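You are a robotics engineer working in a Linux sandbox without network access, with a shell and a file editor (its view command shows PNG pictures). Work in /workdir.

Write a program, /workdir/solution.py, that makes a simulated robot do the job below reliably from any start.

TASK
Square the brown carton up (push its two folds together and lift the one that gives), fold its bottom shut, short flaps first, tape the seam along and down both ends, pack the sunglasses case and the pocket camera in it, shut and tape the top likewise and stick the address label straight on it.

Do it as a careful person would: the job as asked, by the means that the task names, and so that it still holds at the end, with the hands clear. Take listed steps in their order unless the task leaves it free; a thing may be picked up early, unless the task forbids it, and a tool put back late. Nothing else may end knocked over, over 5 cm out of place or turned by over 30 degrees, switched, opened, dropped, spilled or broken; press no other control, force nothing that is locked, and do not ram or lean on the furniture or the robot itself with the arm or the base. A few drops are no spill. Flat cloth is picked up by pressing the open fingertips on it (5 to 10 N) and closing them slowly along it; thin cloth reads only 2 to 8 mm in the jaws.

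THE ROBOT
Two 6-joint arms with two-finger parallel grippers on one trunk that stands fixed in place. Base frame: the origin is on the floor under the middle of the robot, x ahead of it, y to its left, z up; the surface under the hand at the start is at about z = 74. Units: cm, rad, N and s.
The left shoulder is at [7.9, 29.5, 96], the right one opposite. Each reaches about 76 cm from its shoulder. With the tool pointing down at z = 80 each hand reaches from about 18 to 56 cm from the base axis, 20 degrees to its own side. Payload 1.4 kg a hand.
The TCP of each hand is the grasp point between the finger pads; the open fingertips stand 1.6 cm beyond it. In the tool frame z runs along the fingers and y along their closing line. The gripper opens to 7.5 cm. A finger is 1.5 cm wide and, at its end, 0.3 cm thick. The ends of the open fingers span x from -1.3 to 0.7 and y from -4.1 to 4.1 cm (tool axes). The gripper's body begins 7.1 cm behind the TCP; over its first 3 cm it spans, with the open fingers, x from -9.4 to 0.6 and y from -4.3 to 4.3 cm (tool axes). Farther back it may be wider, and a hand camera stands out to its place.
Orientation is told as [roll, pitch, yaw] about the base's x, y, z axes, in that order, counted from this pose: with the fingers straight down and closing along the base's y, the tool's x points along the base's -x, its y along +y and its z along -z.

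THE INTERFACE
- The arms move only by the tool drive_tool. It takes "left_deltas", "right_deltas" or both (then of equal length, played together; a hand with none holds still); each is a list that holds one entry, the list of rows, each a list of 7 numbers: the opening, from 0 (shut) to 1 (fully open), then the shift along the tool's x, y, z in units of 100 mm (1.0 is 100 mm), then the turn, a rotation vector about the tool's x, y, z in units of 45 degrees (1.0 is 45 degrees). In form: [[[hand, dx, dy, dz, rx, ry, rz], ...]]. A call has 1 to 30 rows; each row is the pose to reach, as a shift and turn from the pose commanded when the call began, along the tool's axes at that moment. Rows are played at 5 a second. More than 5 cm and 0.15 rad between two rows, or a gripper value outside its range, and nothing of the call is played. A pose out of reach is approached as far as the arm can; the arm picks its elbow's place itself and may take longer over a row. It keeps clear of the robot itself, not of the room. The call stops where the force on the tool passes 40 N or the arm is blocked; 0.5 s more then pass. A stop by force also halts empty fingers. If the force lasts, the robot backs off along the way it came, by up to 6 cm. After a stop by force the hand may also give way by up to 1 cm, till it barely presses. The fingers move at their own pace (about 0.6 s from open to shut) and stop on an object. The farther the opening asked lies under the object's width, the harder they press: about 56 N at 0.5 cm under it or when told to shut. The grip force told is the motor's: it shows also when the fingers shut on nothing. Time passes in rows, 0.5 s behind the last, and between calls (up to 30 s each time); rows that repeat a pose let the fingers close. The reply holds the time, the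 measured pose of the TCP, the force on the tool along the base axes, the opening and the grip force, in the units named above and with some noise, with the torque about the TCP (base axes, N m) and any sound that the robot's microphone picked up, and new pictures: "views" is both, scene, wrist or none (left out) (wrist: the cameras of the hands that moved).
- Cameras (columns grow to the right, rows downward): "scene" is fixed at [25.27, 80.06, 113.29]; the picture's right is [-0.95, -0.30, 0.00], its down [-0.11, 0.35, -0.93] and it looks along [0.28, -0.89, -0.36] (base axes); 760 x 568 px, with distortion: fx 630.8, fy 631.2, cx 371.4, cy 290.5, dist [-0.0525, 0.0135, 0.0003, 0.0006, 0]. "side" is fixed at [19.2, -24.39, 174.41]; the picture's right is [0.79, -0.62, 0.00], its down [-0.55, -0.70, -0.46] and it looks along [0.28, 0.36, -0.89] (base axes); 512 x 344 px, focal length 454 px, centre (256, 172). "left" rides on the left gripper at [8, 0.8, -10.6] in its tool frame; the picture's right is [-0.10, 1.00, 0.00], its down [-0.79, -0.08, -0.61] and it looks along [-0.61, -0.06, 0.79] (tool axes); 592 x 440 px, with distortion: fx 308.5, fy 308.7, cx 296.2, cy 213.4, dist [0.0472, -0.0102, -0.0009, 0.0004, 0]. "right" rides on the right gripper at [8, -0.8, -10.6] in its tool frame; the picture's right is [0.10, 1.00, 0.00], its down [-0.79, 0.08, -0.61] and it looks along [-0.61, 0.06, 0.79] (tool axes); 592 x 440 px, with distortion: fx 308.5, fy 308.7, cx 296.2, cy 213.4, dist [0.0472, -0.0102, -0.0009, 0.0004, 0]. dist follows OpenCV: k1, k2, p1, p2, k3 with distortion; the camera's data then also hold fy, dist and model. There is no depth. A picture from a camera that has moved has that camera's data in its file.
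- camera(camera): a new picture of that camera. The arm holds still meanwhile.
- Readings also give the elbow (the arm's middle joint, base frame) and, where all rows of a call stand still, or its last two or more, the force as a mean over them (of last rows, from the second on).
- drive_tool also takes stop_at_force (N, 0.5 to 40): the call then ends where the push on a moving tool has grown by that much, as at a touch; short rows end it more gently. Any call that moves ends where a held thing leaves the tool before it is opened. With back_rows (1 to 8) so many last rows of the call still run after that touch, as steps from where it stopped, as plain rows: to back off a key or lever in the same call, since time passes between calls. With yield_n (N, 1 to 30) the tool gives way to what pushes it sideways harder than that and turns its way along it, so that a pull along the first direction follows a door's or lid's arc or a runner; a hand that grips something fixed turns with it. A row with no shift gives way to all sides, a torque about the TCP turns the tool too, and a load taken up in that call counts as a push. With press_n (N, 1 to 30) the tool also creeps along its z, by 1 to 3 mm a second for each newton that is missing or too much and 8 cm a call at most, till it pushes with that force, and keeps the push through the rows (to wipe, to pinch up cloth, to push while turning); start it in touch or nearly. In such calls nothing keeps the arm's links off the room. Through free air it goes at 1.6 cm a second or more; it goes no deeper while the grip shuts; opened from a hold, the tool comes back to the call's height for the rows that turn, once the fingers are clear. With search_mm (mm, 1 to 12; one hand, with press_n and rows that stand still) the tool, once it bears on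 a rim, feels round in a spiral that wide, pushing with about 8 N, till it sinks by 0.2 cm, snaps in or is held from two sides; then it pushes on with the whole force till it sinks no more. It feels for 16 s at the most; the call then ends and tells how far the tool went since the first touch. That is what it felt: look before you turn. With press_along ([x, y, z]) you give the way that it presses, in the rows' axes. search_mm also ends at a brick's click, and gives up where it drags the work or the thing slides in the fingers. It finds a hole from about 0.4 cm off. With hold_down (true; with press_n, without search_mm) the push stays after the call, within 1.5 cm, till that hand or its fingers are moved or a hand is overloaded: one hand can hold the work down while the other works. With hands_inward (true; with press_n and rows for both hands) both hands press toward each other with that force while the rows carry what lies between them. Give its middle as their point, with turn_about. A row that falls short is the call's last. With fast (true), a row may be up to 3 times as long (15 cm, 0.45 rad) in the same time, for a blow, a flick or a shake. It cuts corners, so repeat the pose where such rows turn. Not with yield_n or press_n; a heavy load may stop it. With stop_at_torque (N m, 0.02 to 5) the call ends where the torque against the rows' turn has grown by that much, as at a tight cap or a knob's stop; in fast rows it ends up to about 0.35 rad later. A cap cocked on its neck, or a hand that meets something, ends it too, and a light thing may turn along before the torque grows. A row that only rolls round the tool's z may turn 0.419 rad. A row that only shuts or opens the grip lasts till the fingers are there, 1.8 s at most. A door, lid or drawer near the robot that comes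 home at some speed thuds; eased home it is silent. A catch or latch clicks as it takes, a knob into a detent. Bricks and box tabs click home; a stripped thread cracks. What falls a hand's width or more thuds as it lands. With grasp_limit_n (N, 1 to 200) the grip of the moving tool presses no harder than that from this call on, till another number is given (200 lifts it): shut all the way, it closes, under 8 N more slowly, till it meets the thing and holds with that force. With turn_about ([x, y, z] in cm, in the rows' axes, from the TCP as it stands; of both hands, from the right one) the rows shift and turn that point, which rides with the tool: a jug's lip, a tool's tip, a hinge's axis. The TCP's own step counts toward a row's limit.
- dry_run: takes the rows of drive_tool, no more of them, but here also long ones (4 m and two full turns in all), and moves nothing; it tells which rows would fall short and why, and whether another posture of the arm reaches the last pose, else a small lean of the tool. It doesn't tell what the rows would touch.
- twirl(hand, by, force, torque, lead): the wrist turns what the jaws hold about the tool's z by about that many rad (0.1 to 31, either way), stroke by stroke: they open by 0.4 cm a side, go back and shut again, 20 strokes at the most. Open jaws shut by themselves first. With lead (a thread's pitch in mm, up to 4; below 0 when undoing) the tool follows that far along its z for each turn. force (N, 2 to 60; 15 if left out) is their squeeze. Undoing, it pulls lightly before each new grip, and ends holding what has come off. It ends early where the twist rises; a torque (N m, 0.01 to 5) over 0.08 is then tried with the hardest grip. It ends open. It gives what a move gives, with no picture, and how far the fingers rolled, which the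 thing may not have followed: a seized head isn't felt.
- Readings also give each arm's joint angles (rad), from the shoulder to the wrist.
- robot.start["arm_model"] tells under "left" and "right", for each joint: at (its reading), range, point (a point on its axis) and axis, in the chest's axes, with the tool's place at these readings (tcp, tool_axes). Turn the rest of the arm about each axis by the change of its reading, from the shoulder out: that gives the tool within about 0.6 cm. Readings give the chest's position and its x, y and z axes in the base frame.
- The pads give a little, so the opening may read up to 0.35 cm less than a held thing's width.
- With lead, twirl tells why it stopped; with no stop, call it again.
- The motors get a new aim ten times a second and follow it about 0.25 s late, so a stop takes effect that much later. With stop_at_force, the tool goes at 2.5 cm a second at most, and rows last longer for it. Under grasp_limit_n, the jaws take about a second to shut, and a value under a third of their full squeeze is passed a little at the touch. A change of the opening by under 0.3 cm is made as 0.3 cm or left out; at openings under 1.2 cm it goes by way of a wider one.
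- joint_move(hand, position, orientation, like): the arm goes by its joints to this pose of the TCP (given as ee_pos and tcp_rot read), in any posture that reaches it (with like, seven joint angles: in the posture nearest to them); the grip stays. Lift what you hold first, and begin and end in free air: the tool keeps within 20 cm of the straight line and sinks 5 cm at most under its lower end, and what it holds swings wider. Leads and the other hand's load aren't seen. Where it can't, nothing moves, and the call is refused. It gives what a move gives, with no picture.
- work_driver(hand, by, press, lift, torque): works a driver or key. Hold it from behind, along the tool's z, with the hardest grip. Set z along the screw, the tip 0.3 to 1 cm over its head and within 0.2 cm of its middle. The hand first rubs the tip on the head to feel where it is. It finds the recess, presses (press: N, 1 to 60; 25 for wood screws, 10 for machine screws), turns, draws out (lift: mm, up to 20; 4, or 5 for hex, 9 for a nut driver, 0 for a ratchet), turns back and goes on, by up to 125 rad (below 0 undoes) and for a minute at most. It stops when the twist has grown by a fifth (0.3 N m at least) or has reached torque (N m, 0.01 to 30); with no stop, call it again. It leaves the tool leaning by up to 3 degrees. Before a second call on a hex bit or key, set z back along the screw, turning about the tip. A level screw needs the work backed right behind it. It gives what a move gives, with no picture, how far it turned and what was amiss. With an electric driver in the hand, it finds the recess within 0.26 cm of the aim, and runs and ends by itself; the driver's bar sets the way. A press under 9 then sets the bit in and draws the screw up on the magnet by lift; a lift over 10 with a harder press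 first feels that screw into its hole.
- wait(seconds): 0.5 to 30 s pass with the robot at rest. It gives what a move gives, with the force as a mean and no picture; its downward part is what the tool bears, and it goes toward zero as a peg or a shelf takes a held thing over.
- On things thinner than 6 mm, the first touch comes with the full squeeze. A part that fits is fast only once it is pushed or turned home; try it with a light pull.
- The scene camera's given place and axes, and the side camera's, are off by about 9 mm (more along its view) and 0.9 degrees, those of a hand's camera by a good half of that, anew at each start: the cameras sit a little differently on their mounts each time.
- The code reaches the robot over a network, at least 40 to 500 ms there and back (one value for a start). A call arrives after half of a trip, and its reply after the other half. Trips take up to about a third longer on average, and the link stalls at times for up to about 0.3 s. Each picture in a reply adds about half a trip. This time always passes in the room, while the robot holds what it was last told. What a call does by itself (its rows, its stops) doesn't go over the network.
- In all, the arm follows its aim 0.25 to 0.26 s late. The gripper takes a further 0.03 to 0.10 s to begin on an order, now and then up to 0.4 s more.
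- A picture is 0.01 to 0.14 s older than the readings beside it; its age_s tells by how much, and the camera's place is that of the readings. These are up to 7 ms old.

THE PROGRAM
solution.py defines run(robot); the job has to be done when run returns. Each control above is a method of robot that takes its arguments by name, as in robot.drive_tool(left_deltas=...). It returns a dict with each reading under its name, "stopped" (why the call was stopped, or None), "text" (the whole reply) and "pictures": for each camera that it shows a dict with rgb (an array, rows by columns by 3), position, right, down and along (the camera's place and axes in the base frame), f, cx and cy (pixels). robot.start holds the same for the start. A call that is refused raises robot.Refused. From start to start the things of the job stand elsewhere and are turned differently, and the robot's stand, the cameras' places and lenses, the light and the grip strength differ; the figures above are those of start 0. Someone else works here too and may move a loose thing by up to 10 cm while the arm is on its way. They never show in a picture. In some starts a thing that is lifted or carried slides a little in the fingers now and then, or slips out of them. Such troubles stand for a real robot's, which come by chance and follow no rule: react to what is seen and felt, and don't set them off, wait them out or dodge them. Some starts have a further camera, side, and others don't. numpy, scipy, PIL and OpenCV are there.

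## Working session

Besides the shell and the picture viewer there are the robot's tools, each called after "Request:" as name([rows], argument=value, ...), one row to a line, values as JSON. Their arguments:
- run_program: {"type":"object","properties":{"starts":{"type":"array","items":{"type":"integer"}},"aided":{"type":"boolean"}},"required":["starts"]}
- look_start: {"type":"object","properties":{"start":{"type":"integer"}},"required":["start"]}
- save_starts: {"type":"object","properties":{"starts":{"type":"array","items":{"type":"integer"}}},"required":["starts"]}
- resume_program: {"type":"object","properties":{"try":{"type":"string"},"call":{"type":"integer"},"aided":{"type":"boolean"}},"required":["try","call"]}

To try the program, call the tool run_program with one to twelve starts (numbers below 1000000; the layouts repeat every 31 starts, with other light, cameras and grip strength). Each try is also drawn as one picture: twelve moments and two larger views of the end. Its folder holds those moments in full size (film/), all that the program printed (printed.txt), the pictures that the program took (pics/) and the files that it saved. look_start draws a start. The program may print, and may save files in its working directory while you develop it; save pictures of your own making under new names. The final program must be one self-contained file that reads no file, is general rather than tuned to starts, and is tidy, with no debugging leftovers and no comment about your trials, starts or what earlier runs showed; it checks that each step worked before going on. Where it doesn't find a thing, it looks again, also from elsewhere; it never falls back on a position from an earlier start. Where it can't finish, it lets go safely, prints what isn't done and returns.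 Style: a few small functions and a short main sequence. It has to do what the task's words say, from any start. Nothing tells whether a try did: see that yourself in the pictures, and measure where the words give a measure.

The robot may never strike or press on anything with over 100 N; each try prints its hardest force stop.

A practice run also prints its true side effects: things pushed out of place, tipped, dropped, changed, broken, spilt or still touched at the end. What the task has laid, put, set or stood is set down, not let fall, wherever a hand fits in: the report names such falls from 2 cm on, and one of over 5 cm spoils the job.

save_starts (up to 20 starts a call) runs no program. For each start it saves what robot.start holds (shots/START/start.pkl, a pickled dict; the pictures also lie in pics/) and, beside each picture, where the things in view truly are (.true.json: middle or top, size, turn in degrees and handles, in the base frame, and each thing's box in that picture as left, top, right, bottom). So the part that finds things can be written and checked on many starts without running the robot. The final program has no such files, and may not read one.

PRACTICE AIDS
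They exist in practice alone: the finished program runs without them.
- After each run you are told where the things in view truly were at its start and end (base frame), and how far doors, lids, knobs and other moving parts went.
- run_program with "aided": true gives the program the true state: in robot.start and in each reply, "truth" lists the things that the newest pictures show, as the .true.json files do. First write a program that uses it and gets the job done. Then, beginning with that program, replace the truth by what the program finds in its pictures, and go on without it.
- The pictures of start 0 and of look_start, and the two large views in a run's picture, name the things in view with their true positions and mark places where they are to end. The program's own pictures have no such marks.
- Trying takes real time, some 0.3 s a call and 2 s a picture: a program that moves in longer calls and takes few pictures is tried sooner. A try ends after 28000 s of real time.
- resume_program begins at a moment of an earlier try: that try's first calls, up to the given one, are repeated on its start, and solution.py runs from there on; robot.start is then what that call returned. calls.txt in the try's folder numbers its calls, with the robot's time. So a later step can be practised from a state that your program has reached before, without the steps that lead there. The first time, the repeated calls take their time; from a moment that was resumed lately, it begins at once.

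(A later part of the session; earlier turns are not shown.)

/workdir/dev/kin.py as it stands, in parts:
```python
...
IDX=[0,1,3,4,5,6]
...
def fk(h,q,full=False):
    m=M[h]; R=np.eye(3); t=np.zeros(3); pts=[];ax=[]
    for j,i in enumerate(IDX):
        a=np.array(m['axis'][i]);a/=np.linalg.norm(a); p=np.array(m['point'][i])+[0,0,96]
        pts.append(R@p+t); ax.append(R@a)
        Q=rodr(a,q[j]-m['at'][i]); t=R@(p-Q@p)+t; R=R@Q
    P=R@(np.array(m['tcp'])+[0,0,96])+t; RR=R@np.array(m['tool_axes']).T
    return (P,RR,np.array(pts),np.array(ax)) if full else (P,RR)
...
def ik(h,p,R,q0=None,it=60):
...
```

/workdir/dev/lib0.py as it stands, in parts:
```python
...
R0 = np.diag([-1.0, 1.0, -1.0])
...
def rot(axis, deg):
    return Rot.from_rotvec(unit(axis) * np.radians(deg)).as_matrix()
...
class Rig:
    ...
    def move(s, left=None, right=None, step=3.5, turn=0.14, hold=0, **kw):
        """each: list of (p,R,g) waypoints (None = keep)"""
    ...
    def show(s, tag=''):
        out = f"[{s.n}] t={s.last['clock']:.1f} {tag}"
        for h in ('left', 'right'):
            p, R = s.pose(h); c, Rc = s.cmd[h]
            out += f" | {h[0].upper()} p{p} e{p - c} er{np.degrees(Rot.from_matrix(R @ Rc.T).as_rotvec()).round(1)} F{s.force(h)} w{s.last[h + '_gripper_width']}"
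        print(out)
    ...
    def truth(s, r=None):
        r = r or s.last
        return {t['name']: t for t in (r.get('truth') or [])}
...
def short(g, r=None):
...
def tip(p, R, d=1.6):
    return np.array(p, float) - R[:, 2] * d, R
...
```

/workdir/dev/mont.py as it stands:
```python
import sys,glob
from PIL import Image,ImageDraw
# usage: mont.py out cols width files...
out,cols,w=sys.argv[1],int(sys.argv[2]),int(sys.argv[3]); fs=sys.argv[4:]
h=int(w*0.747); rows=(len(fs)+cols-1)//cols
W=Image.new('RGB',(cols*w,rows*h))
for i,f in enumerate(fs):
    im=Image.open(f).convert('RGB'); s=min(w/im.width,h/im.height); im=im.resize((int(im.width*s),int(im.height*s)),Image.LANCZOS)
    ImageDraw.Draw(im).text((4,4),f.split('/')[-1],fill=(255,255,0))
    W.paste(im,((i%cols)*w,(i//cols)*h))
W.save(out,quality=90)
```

View /workdir/runs/005_start28/film.png

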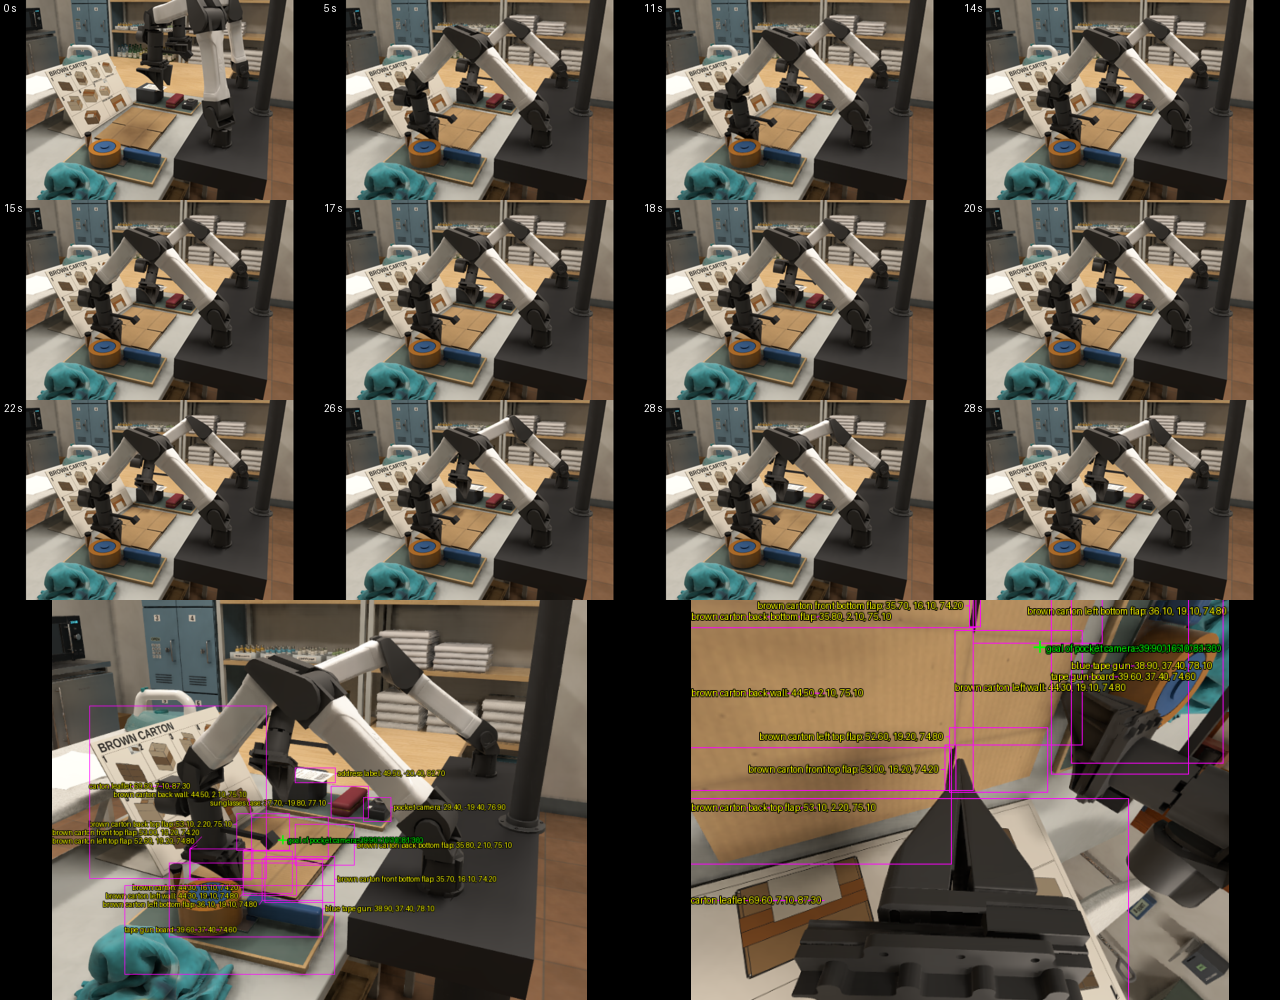

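```bash
cd /workdir; cat > dev/e3.py <<'EOF'
def run(robot):
    g = Rig(robot)
    p = np.array([42, 25, 90.])
    g.move(left=(p, R0, 0), hold=3, views='scene'); g.show()
    g.move(left=(p, rot(Z, 90) @ R0, 0), hold=3, views='scene'); g.show()
    g.move(left=(p, rot(Z, 90) @ R0, 1), hold=4, views='scene'); g.show()
    g.move(left=(p, rot(Z, -90) @ R0, 1), hold=4, views='scene'); g.show()
    g.save()
EOF
cat dev/lib0.py dev/e3.py > solution.py
cat > dev/viz.py <<'EOF'
import json,pickle,numpy as np,cv2
from lib0 import *
def loadpic(path):
    c=json.load(open(path.replace('.png','.json'))); c['rgb']=cv2.imread(path)[:,:,::-1].copy(); return c
def proj(c,P):
    P=np.asarray(P,float); d=P-np.array(c['position'])
    z=d@np.array(c['along']); x=d@np.array(c['right'])/z; y=d@np.array(c['down'])/z
    k=c.get('dist',[0]*5); r2=x*x+y*y; f=1+k[0]*r2+k[1]*r2*r2
    xd=x*f+2*k[2]*x*y+k[3]*(r2+2*x*x); yd=y*f+k[2]*(r2+2*y*y)+2*k[3]*x*y
    return np.stack([c['f']*xd+c['cx'],c.get('fy',c['f'])*yd+c['cy']],-1)
def ortho(c,o,u,v,ur,vr,s=30):
    U,V=np.meshgrid(np.arange(ur[0]*s,ur[1]*s)/s,np.arange(vr[0]*s,vr[1]*s)/s)
    px=proj(c,np.array(o)+U[...,None]*np.array(u)+V[...,None]*np.array(v)).astype(np.float32)
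    im=cv2.remap(c['rgb'],px[...,0],px[...,1],cv2.INTER_CUBIC)
    return im
def grid(im,ur,vr,s=30,d=2):
    o=im.copy()
    for a in range(int(np.ceil(ur[0]/d))*d,ur[1],d):
        cv2.line(o,(int((a-ur[0])*s),0),(int((a-ur[0])*s),im.shape[0]),(255,0,0) if a==0 else (0,255,255),1)
    for a in range(int(np.ceil(vr[0]/d))*d,vr[1],d):
        cv2.line(o,(0,int((a-vr[0])*s)),(im.shape[1],int((a-vr[0])*s)),(255,0,0) if a==0 else (0,255,255),1)
    im=cv2.addWeighted(im,0.7,o,0.3,0)
    for a in range(int(np.ceil(ur[0]/d))*d,ur[1],d): cv2.putText(im,str(a),(int((a-ur[0])*s),12),0,0.4,(255,255,0),1)
    for a in range(int(np.ceil(vr[0]/d))*d,vr[1],d): cv2.putText(im,str(a),(0,int((a-vr[0])*s)),0,0.4,(255,255,0),1)
    return im
def gam(im,g=0.6): return (255*(im/255.)**g).astype(np.uint8)
def save(name,im): cv2.imwrite(name,im[:,:,::-1])
EOF
```

```text
(no output)
```

Request:
run_program(starts=[18])

```text
start 18: the program ran to its end; ended at 16 s after 4 calls; force stops 0; side effects: none; picture: runs/006_start18/film.png
truly, at the start (base frame, cm): brown carton middle [51.5, 15.4, 74.2], turned -95.0 degrees; sunglasses case middle [45.6, -34.1, 77.1], turned 9.0 degrees; brown carton inside top [47.1, 15.8, 81.3], turned -95.0 degrees; pocket camera middle [46.9, -42.3, 76.9], turned 9.0 degrees; address label middle [43.9, -22.4, 82.7], turned 9.0 degrees; brown carton back bottom flap middle [41.6, 2.3, 75.1], turned to 0.0 degrees (shut 90.0, open 0.0); brown carton right bottom flap middle [41.7, -0.8, 74.4], turned to -0.0 degrees (shut 90.0, open 0.0); label feeder middle [43.5, -19.8, 78.9], turned 9.0 degrees; brown carton front bottom flap middle [42.9, 16.2, 74.2], turned to 0.0 degrees (shut 90.0, open 0.0); brown carton left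 bottom flap middle [43.6, 19.2, 74.8], turned to 0.0 degrees (shut 90.0, open 0.0); brown carton back wall middle [50.2, 1.5, 75.1], turned to 178.0 degrees (shut 90.0, open 0.0); brown carton right wall middle [49.9, -1.6, 74.4], turned to 2.0 degrees (shut 90.0, open 0.0); lost property board middle [45.0, -29.6, 74.6], turned 9.0 degrees; brown carton left wall middle [51.8, 18.4, 74.8], turned to 2.0 degrees (shut 90.0, open 0.0); brown carton back top flap middle [58.8, 0.7, 75.1], turned to 0.0 degrees (shut 90.0, open 0.0); brown carton right top flap middle [58.1, -2.3, 74.4], turned to -0.0 degrees (shut 90.0, open 0.0)
truly, at the end (base frame, cm): brown carton middle [51.5, 15.4, 74.2], turned -95.0 degrees; sunglasses case middle [45.6, -34.1, 77.1], turned 9.0 degrees; brown carton inside top [47.1, 15.8, 81.3], turned -95.0 degrees; pocket camera middle [46.9, -42.3, 76.9], turned 9.0 degrees; address label middle [43.9, -22.4, 82.7], turned 9.0 degrees; brown carton left bottom flap middle [43.6, 19.2, 74.8], turned to 0.0 degrees (shut 90.0, open 0.0); brown carton front bottom flap middle [42.9, 16.2, 74.2], turned to 0.0 degrees (shut 90.0, open 0.0); brown carton left wall middle [51.8, 18.4, 74.8], turned to 2.0 degrees (shut 90.0, open 0.0); blue tape gun middle [50.2, 36.3, 78.1], turned 4.0 degrees; tape gun board middle [50.9, 36.3, 74.6], turned -86.0 degrees; brown carton left top flap middle [60.0, 17.6, 74.8], turned to 0.0 degrees (shut 90.0, open 0.0); brown carton front top flap middle [60.1, 14.6, 74.2], turned to 0.0 degrees (shut 90.0, open 0.0); brown carton back bottom flap middle [41.6, 2.3, 75.1], turned to 0.0 degrees (shut 90.0, open 0.0); label feeder middle [43.5, -19.8, 78.9], turned 9.0 degrees; brown carton back wall middle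 [50.2, 1.5, 75.1], turned to 178.0 degrees (shut 90.0, open 0.0); brown carton right bottom flap middle [41.7, -0.8, 74.4], turned to -0.0 degrees (shut 90.0, open 0.0)
truly, parts that move: brown carton back bottom flap turns from 90 (shut) to 0 (open) degrees: 0 at the start, 0 to 0 on the way, 0 at the end; brown carton right bottom flap turns from 90 (shut) to 0 (open) degrees: -0 at the start, -0 to -0 on the way, -0 at the end; brown carton front bottom flap turns from 90 (shut) to 0 (open) degrees: 0 at the start, 0 to 0 on the way, 0 at the end; brown carton left bottom flap turns from 90 (shut) to 0 (open) degrees: 0 at the start, 0 to 0 on the way, 0 at the end; brown carton back wall turns from 90 (shut) to 0 (open) degrees: 178 at the start, 178 to 178 on the way, 178 at the end; brown carton right wall turns from 90 (shut) to 0 (open) degrees: 2 at the start, 2 to 2 on the way, 2 at the end; brown carton left wall turns from 90 (shut) to 0 (open) degrees: 2 at the start, 2 to 2 on the way, 2 at the end; brown carton back top flap turns from 90 (shut) to 0 (open) degrees: 0 at the start, 0 to 0 on the way, 0 at the end
[1] t=2.9  | L p[41.8  25.02 89.95] e[-0.2   0.02 -0.05] er[ 0.3  0.1 -0.1] F[-2.   0.4 -1.3] w0.0 | R p[ 28.   -18.21 102.11] e[ 0.01 -0.02  0.  ] er[-0.  -0.  -0.1] F[ 0.8 -0.5 -0.9] w7.5
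[2] t=6.7  | L p[42.01 24.94 89.81] e[ 0.01 -0.06 -0.19] er[ 0.1  0.4 -0.4] F[1.6 0.1 0.5] w0.0 | R p[ 28.   -18.21 102.11] e[ 0.01 -0.02  0.  ] er[-0.  -0.  -0.1] F[-0.3 -0.1 -0.8] w7.5
[3] t=9.1  | L p[41.92 24.94 89.83] e[-0.08 -0.06 -0.17] er[ 0.1  0.3 -0.2] F[-0.2 -0.1  0.2] w7.47 | R p[ 28.   -18.21 102.11] e[ 0.01 -0.02  0.  ] er[-0.  -0.  -0.1] F[0.3 0.2 0. ] w7.5
[4] t=15.3  | L p[41.99 25.02 89.81] e[-0.01  0.02 -0.19] er[-0.   0.2  0.4] F[ 1.7 -0.2  0.6] w7.47 | R p[ 28.   -18.21 102.11] e[ 0.01 -0.02  0.  ] er[-0.  -0.  -0.1] F[-0.6  0.3 -0.4] w7.5
```

```bash
cd /workdir/dev; ls ../runs/006_start18/pics/*scene.png; python3 -c "
from viz import *
import glob
ims=[]
for f in sorted(glob.glob('../runs/006_start18/pics/*scene.png'))[1:]:
    c=loadpic(f); ur=(-13,13); vr=(-26,4)
    ims.append(grid(gam(ortho(c,[42,25,89.9],[-1,0,0],[0,0,-1],ur,vr,19)),ur,vr,19))
save('../tmp/a.jpg',np.hstack(ims))
"
```

```text
../runs/006_start18/pics/000_scene.png
../runs/006_start18/pics/001_scene.png
../runs/006_start18/pics/002_scene.png
../runs/006_start18/pics/003_scene.png
../runs/006_start18/pics/004_scene.png
```

View /workdir/tmp/a.jpg

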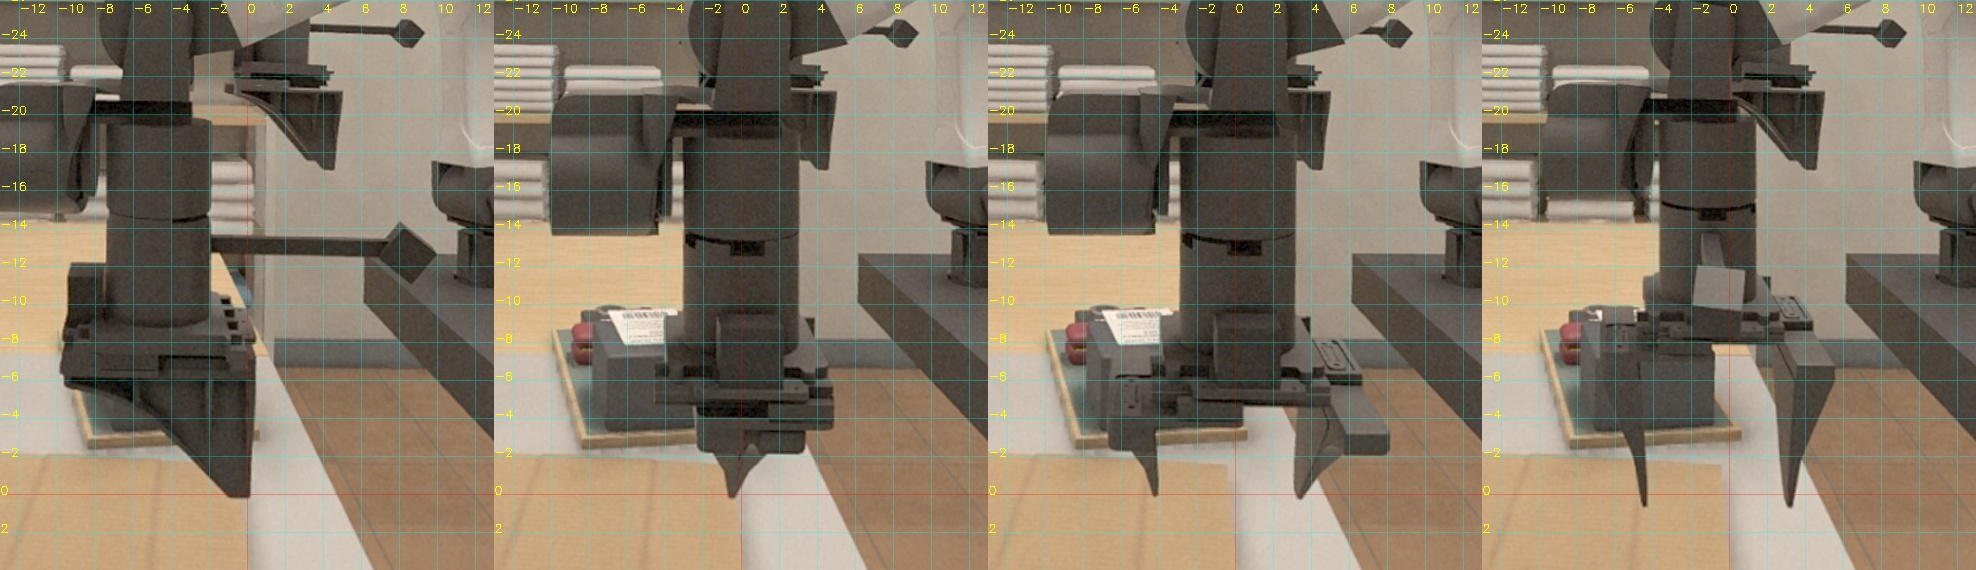

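```bash
cd /workdir
cat > dev/e2.py <<'EOF'
def run(robot):
    g = Rig(robot)
    Q = rot(Z, -3); o = np.array([42.8, 9.9, 74])
    W = lambda x, y, z: o + Q @ np.array([x, y, z], float)
    yl, yr = 10, -24
    RL = Q @ rot(X, -5) @ R0; RR = Q @ rot(X, 35) @ R0
    g.move(left=(*tip(W(0, yl + 1.5, 4), RL), 0), right=(*tip(W(0, yr - 1.8, 4), RR), 0), hold=2); g.show()
    z = -0.5
    g.move(left=tip(W(0, yl + 1.5, z), RL), right=tip(W(0, yr - 1.8, z), RR), hold=2, step=1); g.show(f'z{z}')
    z = 0.1
    for d in (0.6, 0.0, -0.5):
        g.move(left=tip(W(0, yl + d, z), RL), right=tip(W(0, yr - d, z), RR), hold=2, step=0.5, views='scene'); g.show(f'd{d}'); short(g)
    for a in (8, 16, 30, 45, 60, 75, 90):
        t = np.radians(a)
        g.move(right=tip(W(0, yr + 14 - 13.3 * np.cos(t), z + 13.3 * np.sin(t) - 1.5 * a / 90), RR), hold=2, step=1, views='scene'); g.show(f'a{a}'); short(g)
    g.save()
EOF
cat dev/lib0.py dev/e2.py > solution.py
```

```text
(no output)
```

Request:
run_program(starts=[15], aided=true)

```text
start 15: the program ran to its end; ended at 25 s after 12 calls; force stops 0; side effects: parcel right is still touched; tape board is still touched; parcel left is still touched; picture: runs/007_start15/film.png
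truly, at the start (base frame, cm): brown carton middle [42.8, 9.9, 74.2], turned -93.0 degrees; sunglasses case middle [49.8, -32.9, 77.1], turned -105.0 degrees; brown carton inside top [38.3, 10.2, 81.3], turned -93.0 degrees; pocket camera middle [41.8, -30.8, 76.9], turned -105.0 degrees; address label middle [61.2, -35.8, 82.7], turned -105.0 degrees; brown carton left bottom flap middle [34.7, 13.3, 74.8], turned to 0.0 degrees (shut 90.0, open 0.0); brown carton front bottom flap middle [34.1, 10.4, 74.2], turned to 0.0 degrees (shut 90.0, open 0.0); brown carton left wall middle [42.9, 12.9, 74.8], turned to 2.0 degrees (shut 90.0, open 0.0); brown carton back bottom flap middle [33.5, -3.6, 75.1], turned to 0.0 degrees (shut 90.0, open 0.0); brown carton back wall middle [42.1, -4.0, 75.1], turned to 178.0 degrees (shut 90.0, open 0.0); brown carton right bottom flap middle [33.7, -6.6, 74.4], turned to -0.0 degrees (shut 90.0, open 0.0); brown carton left top flap middle [51.2, 12.5, 74.8], turned to 0.0 degrees (shut 90.0, open 0.0); brown carton right wall middle [41.9, -7.1, 74.4], turned to 2.0 degrees (shut 90.0, open 0.0); brown carton front top flap middle [51.4, 9.5, 74.2], turned to 0.0 degrees (shut 90.0, open 0.0); brown carton back top flap middle [50.7, -4.5, 75.1], turned to 0.0 degrees (shut 90.0, open 0.0); blue tape gun middle [45.5, 31.2, 78.1], turned 4.0 degrees
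truly, at the end (base frame, cm): brown carton middle [43.4, 15.6, 77.2], turned -90.0 degrees; sunglasses case middle [49.8, -32.9, 77.1], turned -105.0 degrees; brown carton inside top [38.9, 17.7, 84.0], turned -90.0 degrees; pocket camera middle [41.8, -30.8, 76.9], turned -105.0 degrees; address label middle [61.2, -35.8, 82.7], turned -105.0 degrees; brown carton left wall middle [43.3, 18.7, 76.9], turned to 2.0 degrees (shut 90.0, open 0.0); brown carton right wall middle [43.5, -0.6, 82.5], turned to 2.0 degrees (shut 90.0, open 0.0); tape gun board middle [46.8, 33.3, 74.6], turned -91.0 degrees; blue tape gun middle [46.1, 33.3, 78.1], turned -1.0 degrees; brown carton left top flap middle [51.6, 18.7, 76.9], turned to 0.0 degrees (shut 90.0, open 0.0); brown carton left bottom flap middle [35.1, 18.6, 76.9], turned to 0.0 degrees (shut 90.0, open 0.0); brown carton back wall middle [43.4, 2.5, 82.2], turned to 178.0 degrees (shut 90.0, open 0.0); brown carton right bottom flap middle [35.2, -0.6, 82.5], turned to -0.0 degrees (shut 90.0, open 0.0); brown carton front top flap middle [52.0, 15.6, 77.2], turned to 0.0 degrees (shut 90.0, open 0.0); brown carton front bottom flap middle [34.7, 15.5, 77.2], turned to 0.0 degrees (shut 90.0, open 0.0); brown carton back bottom flap middle [34.8, 2.5, 82.2], turned to 0.0 degrees (shut 90.0, open 0.0)
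truly, parts that move: brown carton left bottom flap turns from 90 (shut) to 0 (open) degrees: 0 at the start, 0 to 0 on the way, 0 at the end; brown carton front bottom flap turns from 90 (shut) to 0 (open) degrees: 0 at the start, 0 to 0 on the way, 0 at the end; brown carton left wall turns from 90 (shut) to 0 (open) degrees: 2 at the start, 2 to 2 on the way, 2 at the end; brown carton back bottom flap turns from 90 (shut) to 0 (open) degrees: 0 at the start, 0 to 0 on the way, 0 at the end; brown carton back wall turns from 90 (shut) to 0 (open) degrees: 178 at the start, 178 to 178 on the way, 178 at the end; brown carton right bottom flap turns from 90 (shut) to 0 (open) degrees: -0 at the start, -0 to -0 on the way, -0 at the end; brown carton left top flap turns from 90 (shut) to 0 (open) degrees: 0 at the start, 0 to 0 on the way, 0 at the end; brown carton right wall turns from 90 (shut) to 0 (open) degrees: 2 at the start, 2 to 2 on the way, 2 at the end
3] w0.0 | R p[ 41.36 -14.84  75.17] e[-0.16 -0.36 -0.24] er[-0.3  0.4  0. ] F[-0.7 -1.3 -0.9] w0.0
      C[42.8, 9.8, 74.2] yaw-93.0 tilt0 bw=178 fbf=0 ftf=0 lbf=0 ltf=0 lw=2 rbf=-0 rtf=-0 rw=2 gun[45.5, 31.2, 78.1] yaw4.0 tilt0
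[6] t=12.5 a8 | L p[43.22 19.98 75.73] e[-0.08  0.45  0.04] er[ 0.5 -0.1 -0.1] F[-1.1  1.3  0.8] w0.0 | R p[ 41.37 -14.74  76.46] e[-0.17 -0.58 -0.67] er[-1.2  0.4 -0.2] F[-0.7 -1.  -0.9] w0.0
      C[42.8, 9.8, 74.5] yaw-93.0 tilt2 bw=178 fbf=0 ftf=0 lbf=0 ltf=0 lw=2 rbf=-0 rtf=-0 rw=2 gun[45.5, 31.2, 78.1] yaw4.0 tilt0
[7] t=14.2 a16 | L p[43.25 20.02 75.72] e[-0.05  0.49  0.03] er[ 0.6 -0.1 -0.1] F[-1.4  2.   0.7] w0.0 | R p[ 41.36 -14.6   77.97] e[-0.2  -0.83 -0.84] er[-1.5  0.4 -0.2] F[-0.5 -1.3 -0.6] w0.0
      C[42.8, 9.8, 75.0] yaw-93.0 tilt5 bw=178 fbf=0 ftf=0 lbf=0 ltf=0 lw=2 rbf=-0 rtf=-0 rw=2 gun[45.5, 31.2, 78.1] yaw4.0 tilt0
[8] t=16.3 a30 | L p[43.24 20.24 75.72] e[-0.06  0.71  0.03] er[ 1.3 -0.2 -0.1] F[-1.2  1.8  0.9] w0.0 | R p[ 41.55 -13.99  80.61] e[-0.08 -1.48 -0.95] er[-2.9  0.6 -0.6] F[ 0.2 -3.5  0.3] w0.0
      C[42.8, 10.1, 75.7] yaw-92.0 tilt9 bw=178 fbf=0 ftf=0 lbf=0 ltf=0 lw=2 rbf=-0 rtf=-0 rw=2 gun[45.5, 31.2, 78.1] yaw4.0 tilt0
[9] t=18.4 a45 | L p[43.22 21.09 75.7 ] e[-0.08  1.56  0.01] er[ 3.2 -0.   0.2] F[0.3 3.5 1.5] w0.0 | R p[ 41.63 -12.47  83.03] e[-0.11 -2.08 -1.04] er[-4.   0.6 -1. ] F[-1.2 -4.2  0.1] w0.0
      C[42.8, 11.2, 76.4] yaw-92.0 tilt13 bw=178 fbf=0 ftf=0 lbf=0 ltf=0 lw=2 rbf=-0 rtf=-0 rw=2 gun[45.5, 31.2, 78.1] yaw4.0 tilt0
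[10] t=20.6 a60 | L p[43.23 22.21 75.73] e[-0.07  2.68  0.04] er[ 5.5 -0.1  0.3] F[0.5 6.6 1.8] w0.0 | R p[ 41.95 -10.69  84.72] e[ 0.07 -3.05 -1.21] er[-5.7  0.8 -1.7] F[-1.3 -7.6  1.2] w0.0
      C[43.0, 12.5, 76.9] yaw-92.0 tilt16 bw=178 fbf=0 ftf=0 lbf=0 ltf=0 lw=2 rbf=-0 rtf=-0 rw=2 gun[45.5, 31.2, 78.1] yaw4.0 tilt0
[11] t=22.7 a75 | L p[43.28 23.61 75.74] e[-0.02  4.08  0.05] er[8.3 0.  0.4] F[ 0.2  8.7 -2.5] w0.0 | R p[42.56 -8.59 86.05] e[ 0.51 -4.15 -0.96] er[-7.7  0.1 -2.5] F[ -1.  -11.5   3. ] w0.0
      C[43.2, 14.2, 77.3] yaw-91.0 tilt18 bw=178 fbf=0 ftf=0 lbf=0 ltf=0 lw=2 rbf=-0 rtf=-0 rw=2 gun[45.7, 32.0, 78.1] yaw2.0 tilt0
[12] t=24.8 a90 | L p[43.32 24.93 75.75] e[0.02 5.4  0.06] er[10.9 -0.   0.5] F[ 1.  11.2 -2. ] w0.0 | R p[43.09 -7.03 85.76] e[ 0.86 -6.03 -1.45] er[-11.2  -0.1  -3.7] F[ -1.1 -15.1   3.7] w0.0
      C[43.4, 15.6, 77.2] yaw-90.0 tilt17 bw=178 fbf=0 ftf=0 lbf=0 ltf=0 lw=2 rbf=-0 rtf=-0 rw=2 gun[46.1, 33.3, 78.1] yaw-1.0 tilt0
```

```bash
cd /workdir; cat > dev/e2.py <<'EOF'
def run(robot):
    g = Rig(robot)
    Q = rot(Z, -3); o = np.array([42.8, 9.9, 74])
    W = lambda x, y, z: o + Q @ np.array([x, y, z], float)
    yl, yr = 10, -24
    RL = Q @ rot(X, -20) @ R0; RR = Q @ rot(X, 35) @ R0
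    g.move(left=(*tip(W(0, yl + 1.2, 4), RL), 0), right=(*tip(W(0, yr - 1.8, 4), RR), 0), hold=2); g.show()
    z = -0.5
    g.move(left=tip(W(0, yl + 1.2, z), RL), right=tip(W(0, yr - 1.8, z), RR), hold=2, step=1, views='both'); g.show(f'z{z}')
    z = 0.1
    g.move(left=tip(W(0, yl - 1, z), RL), right=tip(W(0, yr + 1, z), RR), hold=2, step=0.5, views='both'); g.show(); short(g)
    g.move(right=tip(W(0, yr + 1.5, 3), RR), hold=2, step=1, views='both'); g.show(); short(g)
    for d in (2.5, 4, 5.5, 7, 8.5, 10, 11.5):
        RL = Q @ rot(X, -20 - 1.5 * d) @ R0; RR = Q @ rot(X, 35 + 1.5 * d) @ R0
        g.move(left=tip(W(0, yl - d, z), RL), right=tip(W(0, yr + d, 3), RR), hold=2, step=0.5, views='scene'); g.show(f'd{d}'); short(g)
        if g.truth()['brown carton left wall']['now'] > 20: break
    g.save()
EOF
cat dev/lib0.py dev/e2.py > solution.py
```

```text
(no output)
```

Request:
run_program(starts=[15], aided=true)

```text
start 15: the program ran to its end; ended at 24 s after 11 calls; force stops 1, the hardest at 44 N; side effects: parcel is still touched; parcel right is still touched; picture: runs/008_start15/film.png
truly, at the start (base frame, cm): brown carton middle [42.8, 9.9, 74.2], turned -93.0 degrees; sunglasses case middle [49.8, -32.9, 77.1], turned -105.0 degrees; brown carton inside top [38.3, 10.2, 81.3], turned -93.0 degrees; pocket camera middle [41.8, -30.8, 76.9], turned -105.0 degrees; address label middle [61.2, -35.8, 82.7], turned -105.0 degrees; brown carton left bottom flap middle [34.7, 13.3, 74.8], turned to 0.0 degrees (shut 90.0, open 0.0); brown carton front bottom flap middle [34.1, 10.4, 74.2], turned to 0.0 degrees (shut 90.0, open 0.0); brown carton left wall middle [42.9, 12.9, 74.8], turned to 2.0 degrees (shut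 90.0, open 0.0); brown carton back bottom flap middle [33.5, -3.6, 75.1], turned to 0.0 degrees (shut 90.0, open 0.0); brown carton back wall middle [42.1, -4.0, 75.1], turned to 178.0 degrees (shut 90.0, open 0.0); brown carton right bottom flap middle [33.7, -6.6, 74.4], turned to -0.0 degrees (shut 90.0, open 0.0); brown carton left top flap middle [51.2, 12.5, 74.8], turned to 0.0 degrees (shut 90.0, open 0.0); brown carton right wall middle [41.9, -7.1, 74.4], turned to 2.0 degrees (shut 90.0, open 0.0); brown carton front top flap middle [51.4, 9.5, 74.2], turned to 0.0 degrees (shut 90.0, open 0.0); brown carton back top flap middle [50.7, -4.5, 75.1], turned to 0.0 degrees (shut 90.0, open 0.0); blue tape gun middle [45.5, 31.2, 78.1], turned 4.0 degrees
truly, at the end (base frame, cm): brown carton middle [43.1, 10.4, 74.2], turned -92.0 degrees; sunglasses case middle [49.8, -32.9, 77.1], turned -105.0 degrees; brown carton inside top [38.6, 10.5, 81.3], turned -92.0 degrees; pocket camera middle [41.8, -30.8, 76.9], turned -105.0 degrees; address label middle [61.2, -35.8, 82.7], turned -105.0 degrees; brown carton left wall middle [43.2, 13.4, 74.8], turned to 2.0 degrees (shut 90.0, open 0.0); brown carton right wall middle [42.6, -6.6, 74.4], turned to 2.0 degrees (shut 90.0, open 0.0); tape gun board middle [46.1, 31.2, 74.6], turned -86.0 degrees; brown carton left top flap middle [51.4, 13.2, 74.8], turned to 0.0 degrees (shut 90.0, open 0.0); brown carton back wall middle [42.7, -3.6, 75.1], turned to 178.0 degrees (shut 90.0, open 0.0); brown carton left bottom flap middle [34.9, 13.6, 74.8], turned to 0.0 degrees (shut 90.0, open 0.0); brown carton right bottom flap middle [34.4, -6.4, 74.4], turned to -0.0 degrees (shut 90.0, open 0.0); blue tape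 gun middle [45.5, 31.2, 78.1], turned 4.0 degrees; brown carton front top flap middle [51.7, 10.1, 74.2], turned to 0.0 degrees (shut 90.0, open 0.0); brown carton front bottom flap middle [34.4, 10.6, 74.2], turned to 0.0 degrees (shut 90.0, open 0.0); brown carton back bottom flap middle [34.1, -3.4, 75.1], turned to 0.0 degrees (shut 90.0, open 0.0)
truly, parts that move: brown carton left bottom flap turns from 90 (shut) to 0 (open) degrees: 0 at the start, 0 to 0 on the way, 0 at the end; brown carton front bottom flap turns from 90 (shut) to 0 (open) degrees: 0 at the start, 0 to 0 on the way, 0 at the end; brown carton left wall turns from 90 (shut) to 0 (open) degrees: 2 at the start, 2 to 2 on the way, 2 at the end; brown carton back bottom flap turns from 90 (shut) to 0 (open) degrees: 0 at the start, 0 to 0 on the way, 0 at the end; brown carton back wall turns from 90 (shut) to 0 (open) degrees: 178 at the start, 178 to 178 on the way, 178 at the end; brown carton right bottom flap turns from 90 (shut) to 0 (open) degrees: -0 at the start, -0 to -0 on the way, -0 at the end; brown carton left top flap turns from 90 (shut) to 0 (open) degrees: 0 at the start, 0 to 0 on the way, 0 at the end; brown carton right wall turns from 90 (shut) to 0 (open) degrees: 2 at the start, 2 to 2 on the way, 2 at the end
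 bw=178 fbf=0 ftf=0 lbf=0 ltf=0 lw=2 rbf=-0 rw=2 gun[45.5, 31.2, 78.1] yaw4.0 tilt0
[5] t=12.9 d2.5 | L p[43.43 20.13 75.55] e[ 0.2   2.1  -0.01] er[ 4.7 -0.5  0.2] F[0.4 5.4 3.6] w0.0 | R p[ 41.54 -14.56  77.38] e[-0.08 -1.99 -0.87] er[-5.2  0.2 -0.6] F[-0.6 -5.4  0.2] w0.0
      C[42.8, 9.8, 74.8] yaw-93.0 tilt4 bbf=0 bw=178 fbf=0 ftf=0 lbf=0 ltf=0 lw=2 rbf=-0 rw=2 gun[45.5, 31.2, 78.1] yaw4.0 tilt0
[6] t=14.8 d4 | L p[43.4  20.04 75.54] e[0.25 3.45 0.  ] er[ 6.8 -0.6  0.3] F[-0.3  8.2  3.2] w0.0 | R p[ 41.43 -14.46  76.65] e[-0.27 -3.34 -1.56] er[-7.4  0.9 -1.3] F[ -1.5 -10.9   0.6] w0.0
      C[42.8, 9.8, 74.6] yaw-93.0 tilt2 bbf=0 bw=178 fbf=0 ftf=0 lbf=0 ltf=0 lw=2 rbf=-0 rw=2 gun[45.5, 31.2, 78.1] yaw4.0 tilt0
[7] t=16.7 d5.5 | L p[43.39 19.93 75.53] e[0.31 4.78 0.02] er[ 9.  -0.6  0.5] F[-0.3 12.1  6.8] w0.0 | R p[ 41.61 -14.39  75.94] e[-0.16 -4.72 -2.23] er[-10.1   1.1  -2.5] F[ -1.3 -13.7   0.7] w0.0
      C[42.8, 9.8, 74.4] yaw-92.0 tilt1 bbf=0 bw=178 fbf=0 ftf=0 lbf=0 ltf=0 lw=2 rbf=-0 rw=2 gun[45.5, 31.2, 78.1] yaw4.0 tilt0
[8] t=18.6 d7 | L p[43.41 19.84 75.51] e[0.41 6.13 0.03] er[11.3 -0.5  1. ] F[ 0.3 17.   9.8] w0.0 | R p[ 41.9  -14.26  75.28] e[ 0.05 -6.04 -2.84] er[-12.7   1.3  -3.5] F[ -0.7 -19.5   4.5] w0.0
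      C[42.9, 9.8, 74.2] yaw-92.0 tilt0 bbf=0 bw=178 fbf=0 ftf=0 lbf=0 ltf=0 lw=2 rbf=-0 rw=2 gun[45.5, 31.2, 78.1] yaw4.0 tilt0
[9] t=20.5 d8.5 | L p[43.4  19.73 75.53] e[0.48 7.47 0.08] er[13.6 -0.4  1.5] F[-0.5 21.2 11.5] w0.0 | R p[ 41.96 -14.14  75.24] e[ 0.03 -7.38 -2.84] er[-15.    2.4  -4.9] F[ -1.3 -25.1   7.1] w0.0
      C[42.9, 9.8, 74.2] yaw-92.0 tilt0 bbf=0 bw=178 fbf=0 ftf=0 lbf=0 ltf=0 lw=2 rbf=-0 rw=2 gun[45.5, 31.2, 78.1] yaw4.0 tilt0
[10] t=22.4 d10 | L p[43.43 19.65 75.48] e[0.58 8.83 0.07] er[15.9 -0.3  2. ] F[-2.4 23.5 14.4] w0.0 | R p[ 41.98 -14.02  75.21] e[-0.02 -8.72 -2.82] er[-17.3   3.2  -5.9] F[ -5.3 -31.3  12. ] w0.0
      C[42.9, 9.8, 74.2] yaw-92.0 tilt0 bbf=0 bw=178 fbf=0 ftf=0 lbf=0 ltf=0 lw=2 rbf=-0 rw=2 gun[45.5, 31.2, 78.1] yaw4.0 tilt0
STOPPED stopped in row 3 (right hand): the force on the tool passed its limit at 44 N (the readings are from after the stop); the commanded pose is now the measured one []
[11] t=23.9 d11.5 | L p[43.38 20.96 75.56] e[0. 0. 0.] er[0. 0. 0.] F[1.9 3.3 2.7] w0.0 | R p[ 41.79 -14.44  75.5 ] e[0. 0. 0.] er[0. 0. 0.] F[ 0.3 -0.7  1.1] w0.0
      C[43.0, 10.6, 74.2] yaw-91.0 tilt0 bbf=0 bw=178 fbf=-0 ftf=0 lbf=0 ltf=0 lw=2 rbf=-0 rw=2 gun[45.5, 31.2, 78.1] yaw4.0 tilt0
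```

```bash
cd /workdir; ls runs/008_start15/pics/*.png | tr '\n' ' '; python3 -c "
from PIL import Image
import glob
W=Image.new('RGB',(1800,1100))
L=sorted(glob.glob('runs/008_start15/pics/*left.png'));R=sorted(glob.glob('runs/008_start15/pics/*right.png'))
W.paste(Image.open(L[1]).crop((150,0,450,330)).resize((900,990),Image.LANCZOS).point(lambda v:int(255*(v/255)**0.7)),(0,0))
W.paste(Image.open(R[3]).crop((150,0,450,330)).resize((900,990),Image.LANCZOS).point(lambda v:int(255*(v/255)**0.7)),(900,0))
W.crop((0,0,1800,990)).save('tmp/b.jpg',quality=92)
"
```

```text
runs/008_start15/pics/000_left.png runs/008_start15/pics/000_right.png runs/008_start15/pics/000_scene.png runs/008_start15/pics/000_side.png runs/008_start15/pics/002_left.png runs/008_start15/pics/002_right.png runs/008_start15/pics/002_scene.png runs/008_start15/pics/003_left.png runs/008_start15/pics/003_right.png runs/008_start15/pics/003_scene.png runs/008_start15/pics/004_right.png runs/008_start15/pics/004_scene.png runs/008_start15/pics/005_scene.png runs/008_start15/pics/006_scene.png runs/008_start15/pics/007_scene.png runs/008_start15/pics/008_scene.png runs/008_start15/pics/009_scene.png runs/008_start15/pics/010_scene.png runs/008_start15/pics/011_scene.png 
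```

View /workdir/tmp/b.jpg

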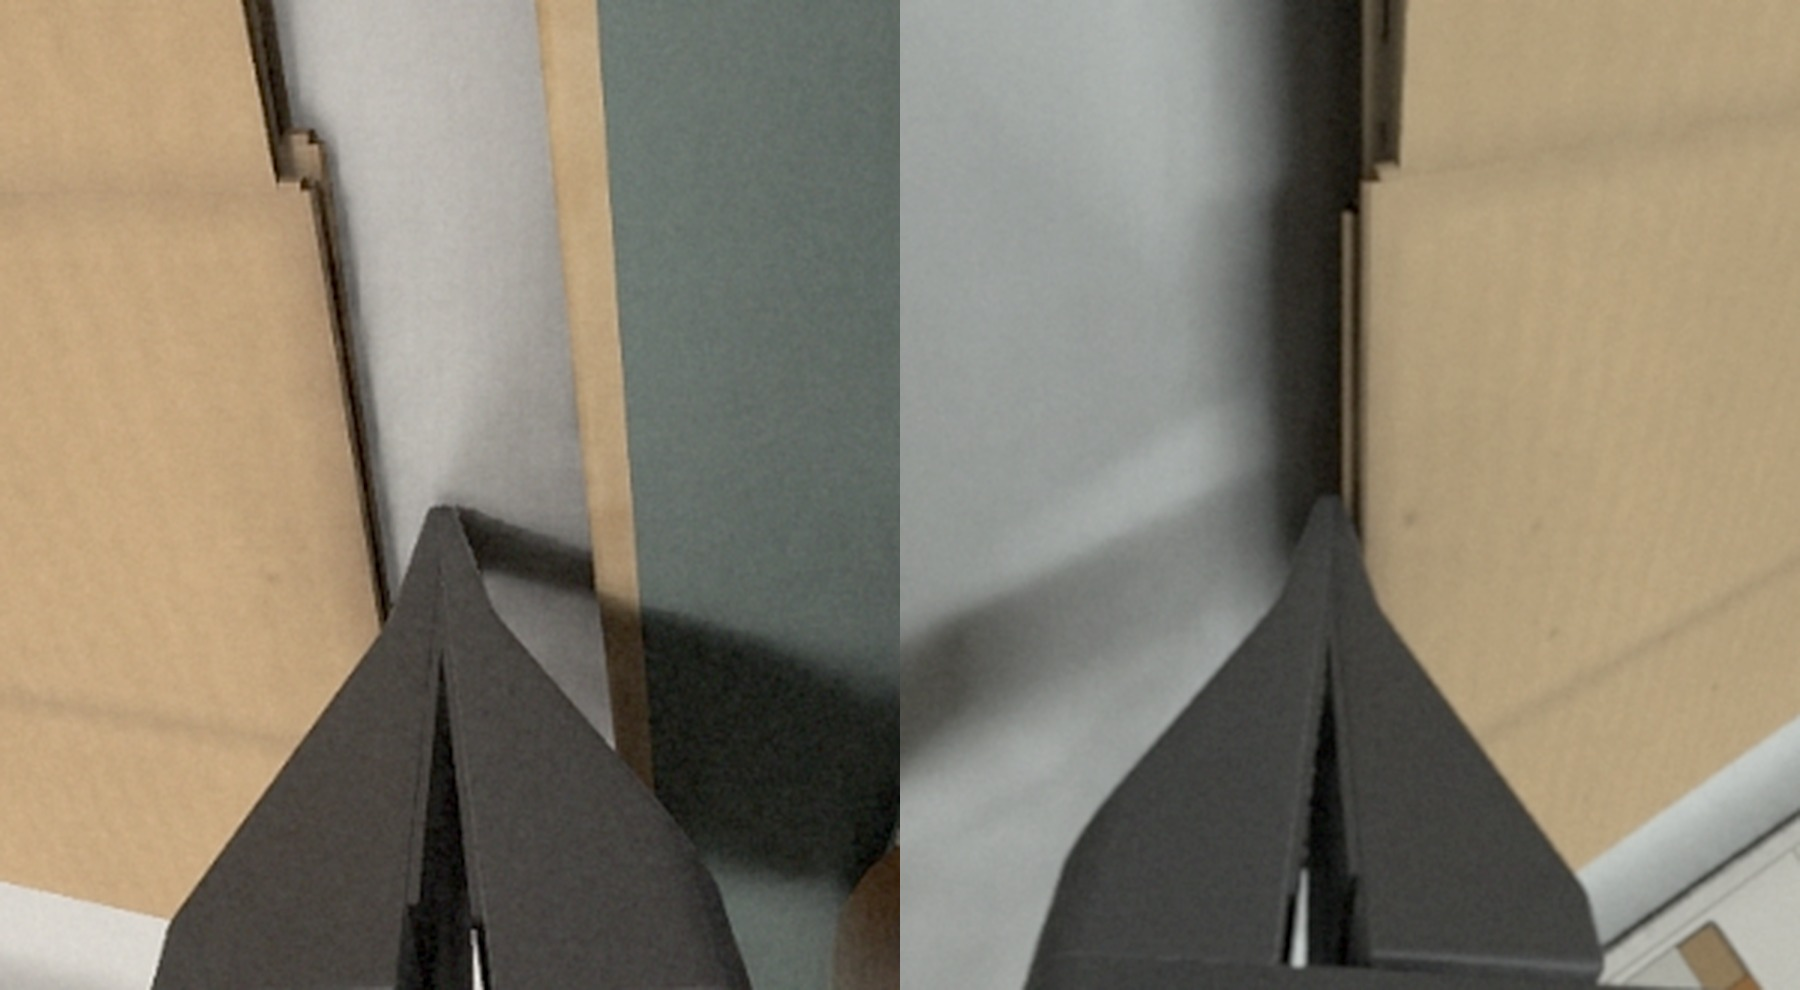

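```bash
cd /workdir/dev; cat > t2.py <<'EOF'
from kin import *
from lib0 import *
D=[];T=[]
for run in ('005_start28','007_start15','008_start15'):
    L=pickle.load(open(f'../runs/{run}/log.pkl','rb'))
    for i in range(len(L)-1):
        r=L[i][1]; cmd=L[i+1][2]
        if r['stopped']: continue
        for h in ('left','right'):
            q=np.array(r[h+'_joint angles'])[IDX]
            qc,e,m=ik(h,*cmd[h],q)
            P,R,pts,ax=fk(h,q,True)
            F=np.array(r.get(h+'_mean force',r[h+'_contact_force'])); Tq=np.array(r[h+'_torque'])
            tau=np.cross(ax,P-pts)@F/100+ax@Tq
            D.append(q-qc);T.append(tau)
            if np.linalg.norm(F)>14: print(h,(q-qc).round(3),tau)
D=np.array(D);T=np.array(T)
for j in range(6):
    k=(D[:,j]@T[:,j])/(D[:,j]@D[:,j]); print(j,k,np.std(T[:,j]-k*D[:,j]))
EOF
python3 t2.py
```

```text
right [ 0.   -0.08 -0.01  0.06 -0.04  0.01] [-0.14 -5.23 -1.46  0.72 -0.63  0.12]
right [-0.   -0.08 -0.02  0.08 -0.04  0.01] [-0.22 -5.4  -1.23  1.1  -0.7   0.17]
right [-0.   -0.09 -0.02  0.09 -0.05  0.01] [-0.14 -6.93 -1.64  1.1  -0.72  0.16]
right [-0.   -0.1  -0.02  0.1  -0.05  0.01] [-0.2  -7.62 -1.87  1.18 -0.74  0.15]
right [-0.   -0.11 -0.02  0.12 -0.05  0.01] [-0.16 -8.25 -1.84  1.46 -0.78  0.21]
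right [-0.   -0.08 -0.02  0.09 -0.05  0.01] [-0.44 -7.16 -2.39  0.69 -0.56  0.15]
right [-0.02 -0.09 -0.02  0.1  -0.05  0.01] [-1.36 -6.84 -1.65  1.19 -0.64  0.12]
right [-0.03 -0.09 -0.02  0.11 -0.04 -0.  ] [-2.16 -7.1  -2.04  1.05 -0.44  0.02]
right [-0.03 -0.09 -0.02  0.11 -0.01  0.02] [-2.2  -7.21 -1.82  1.06 -0.09  0.18]
left [-0.06 -0.03 -0.01  0.07  0.15 -0.06] [-4.61 -1.93 -0.14  0.86  1.69 -0.52]
right [-0.06  0.    0.01  0.08  0.16 -0.07] [-5.08  0.5   1.27  0.79  1.9  -0.6 ]
left [-0.08 -0.03 -0.01  0.09  0.19 -0.07] [-6.48 -3.4  -1.05  0.8   2.25 -0.69]
right [-0.08  0.    0.01  0.1   0.2  -0.09] [-6.87 -0.45  1.22  1.08  2.23 -0.76]
left [-0.09 -0.04 -0.01  0.12  0.23 -0.09] [-7.72 -3.45 -0.79  1.06  2.66 -0.84]
right [-0.1  -0.01  0.01  0.16  0.23 -0.1 ] [-8.74 -1.81  0.68  1.17  2.53 -0.88]
left [-0.11 -0.05 -0.01  0.15  0.27 -0.11] [-9.   -4.28 -0.65  1.58  3.12 -1.07]
right [-0.12 -0.03  0.01  0.22  0.26 -0.13] [-10.38  -2.35   2.02   2.28   2.76  -1.2 ]
0 81.37515894691101 0.25443167336352485
1 73.05488720116753 0.690033243061342
2 86.69188228061617 0.38924659858663724
3 10.368603063643416 0.2473716211569833
4 11.207188379257623 0.1105661155608504
5 9.392635204628807 0.04302919251777148
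```

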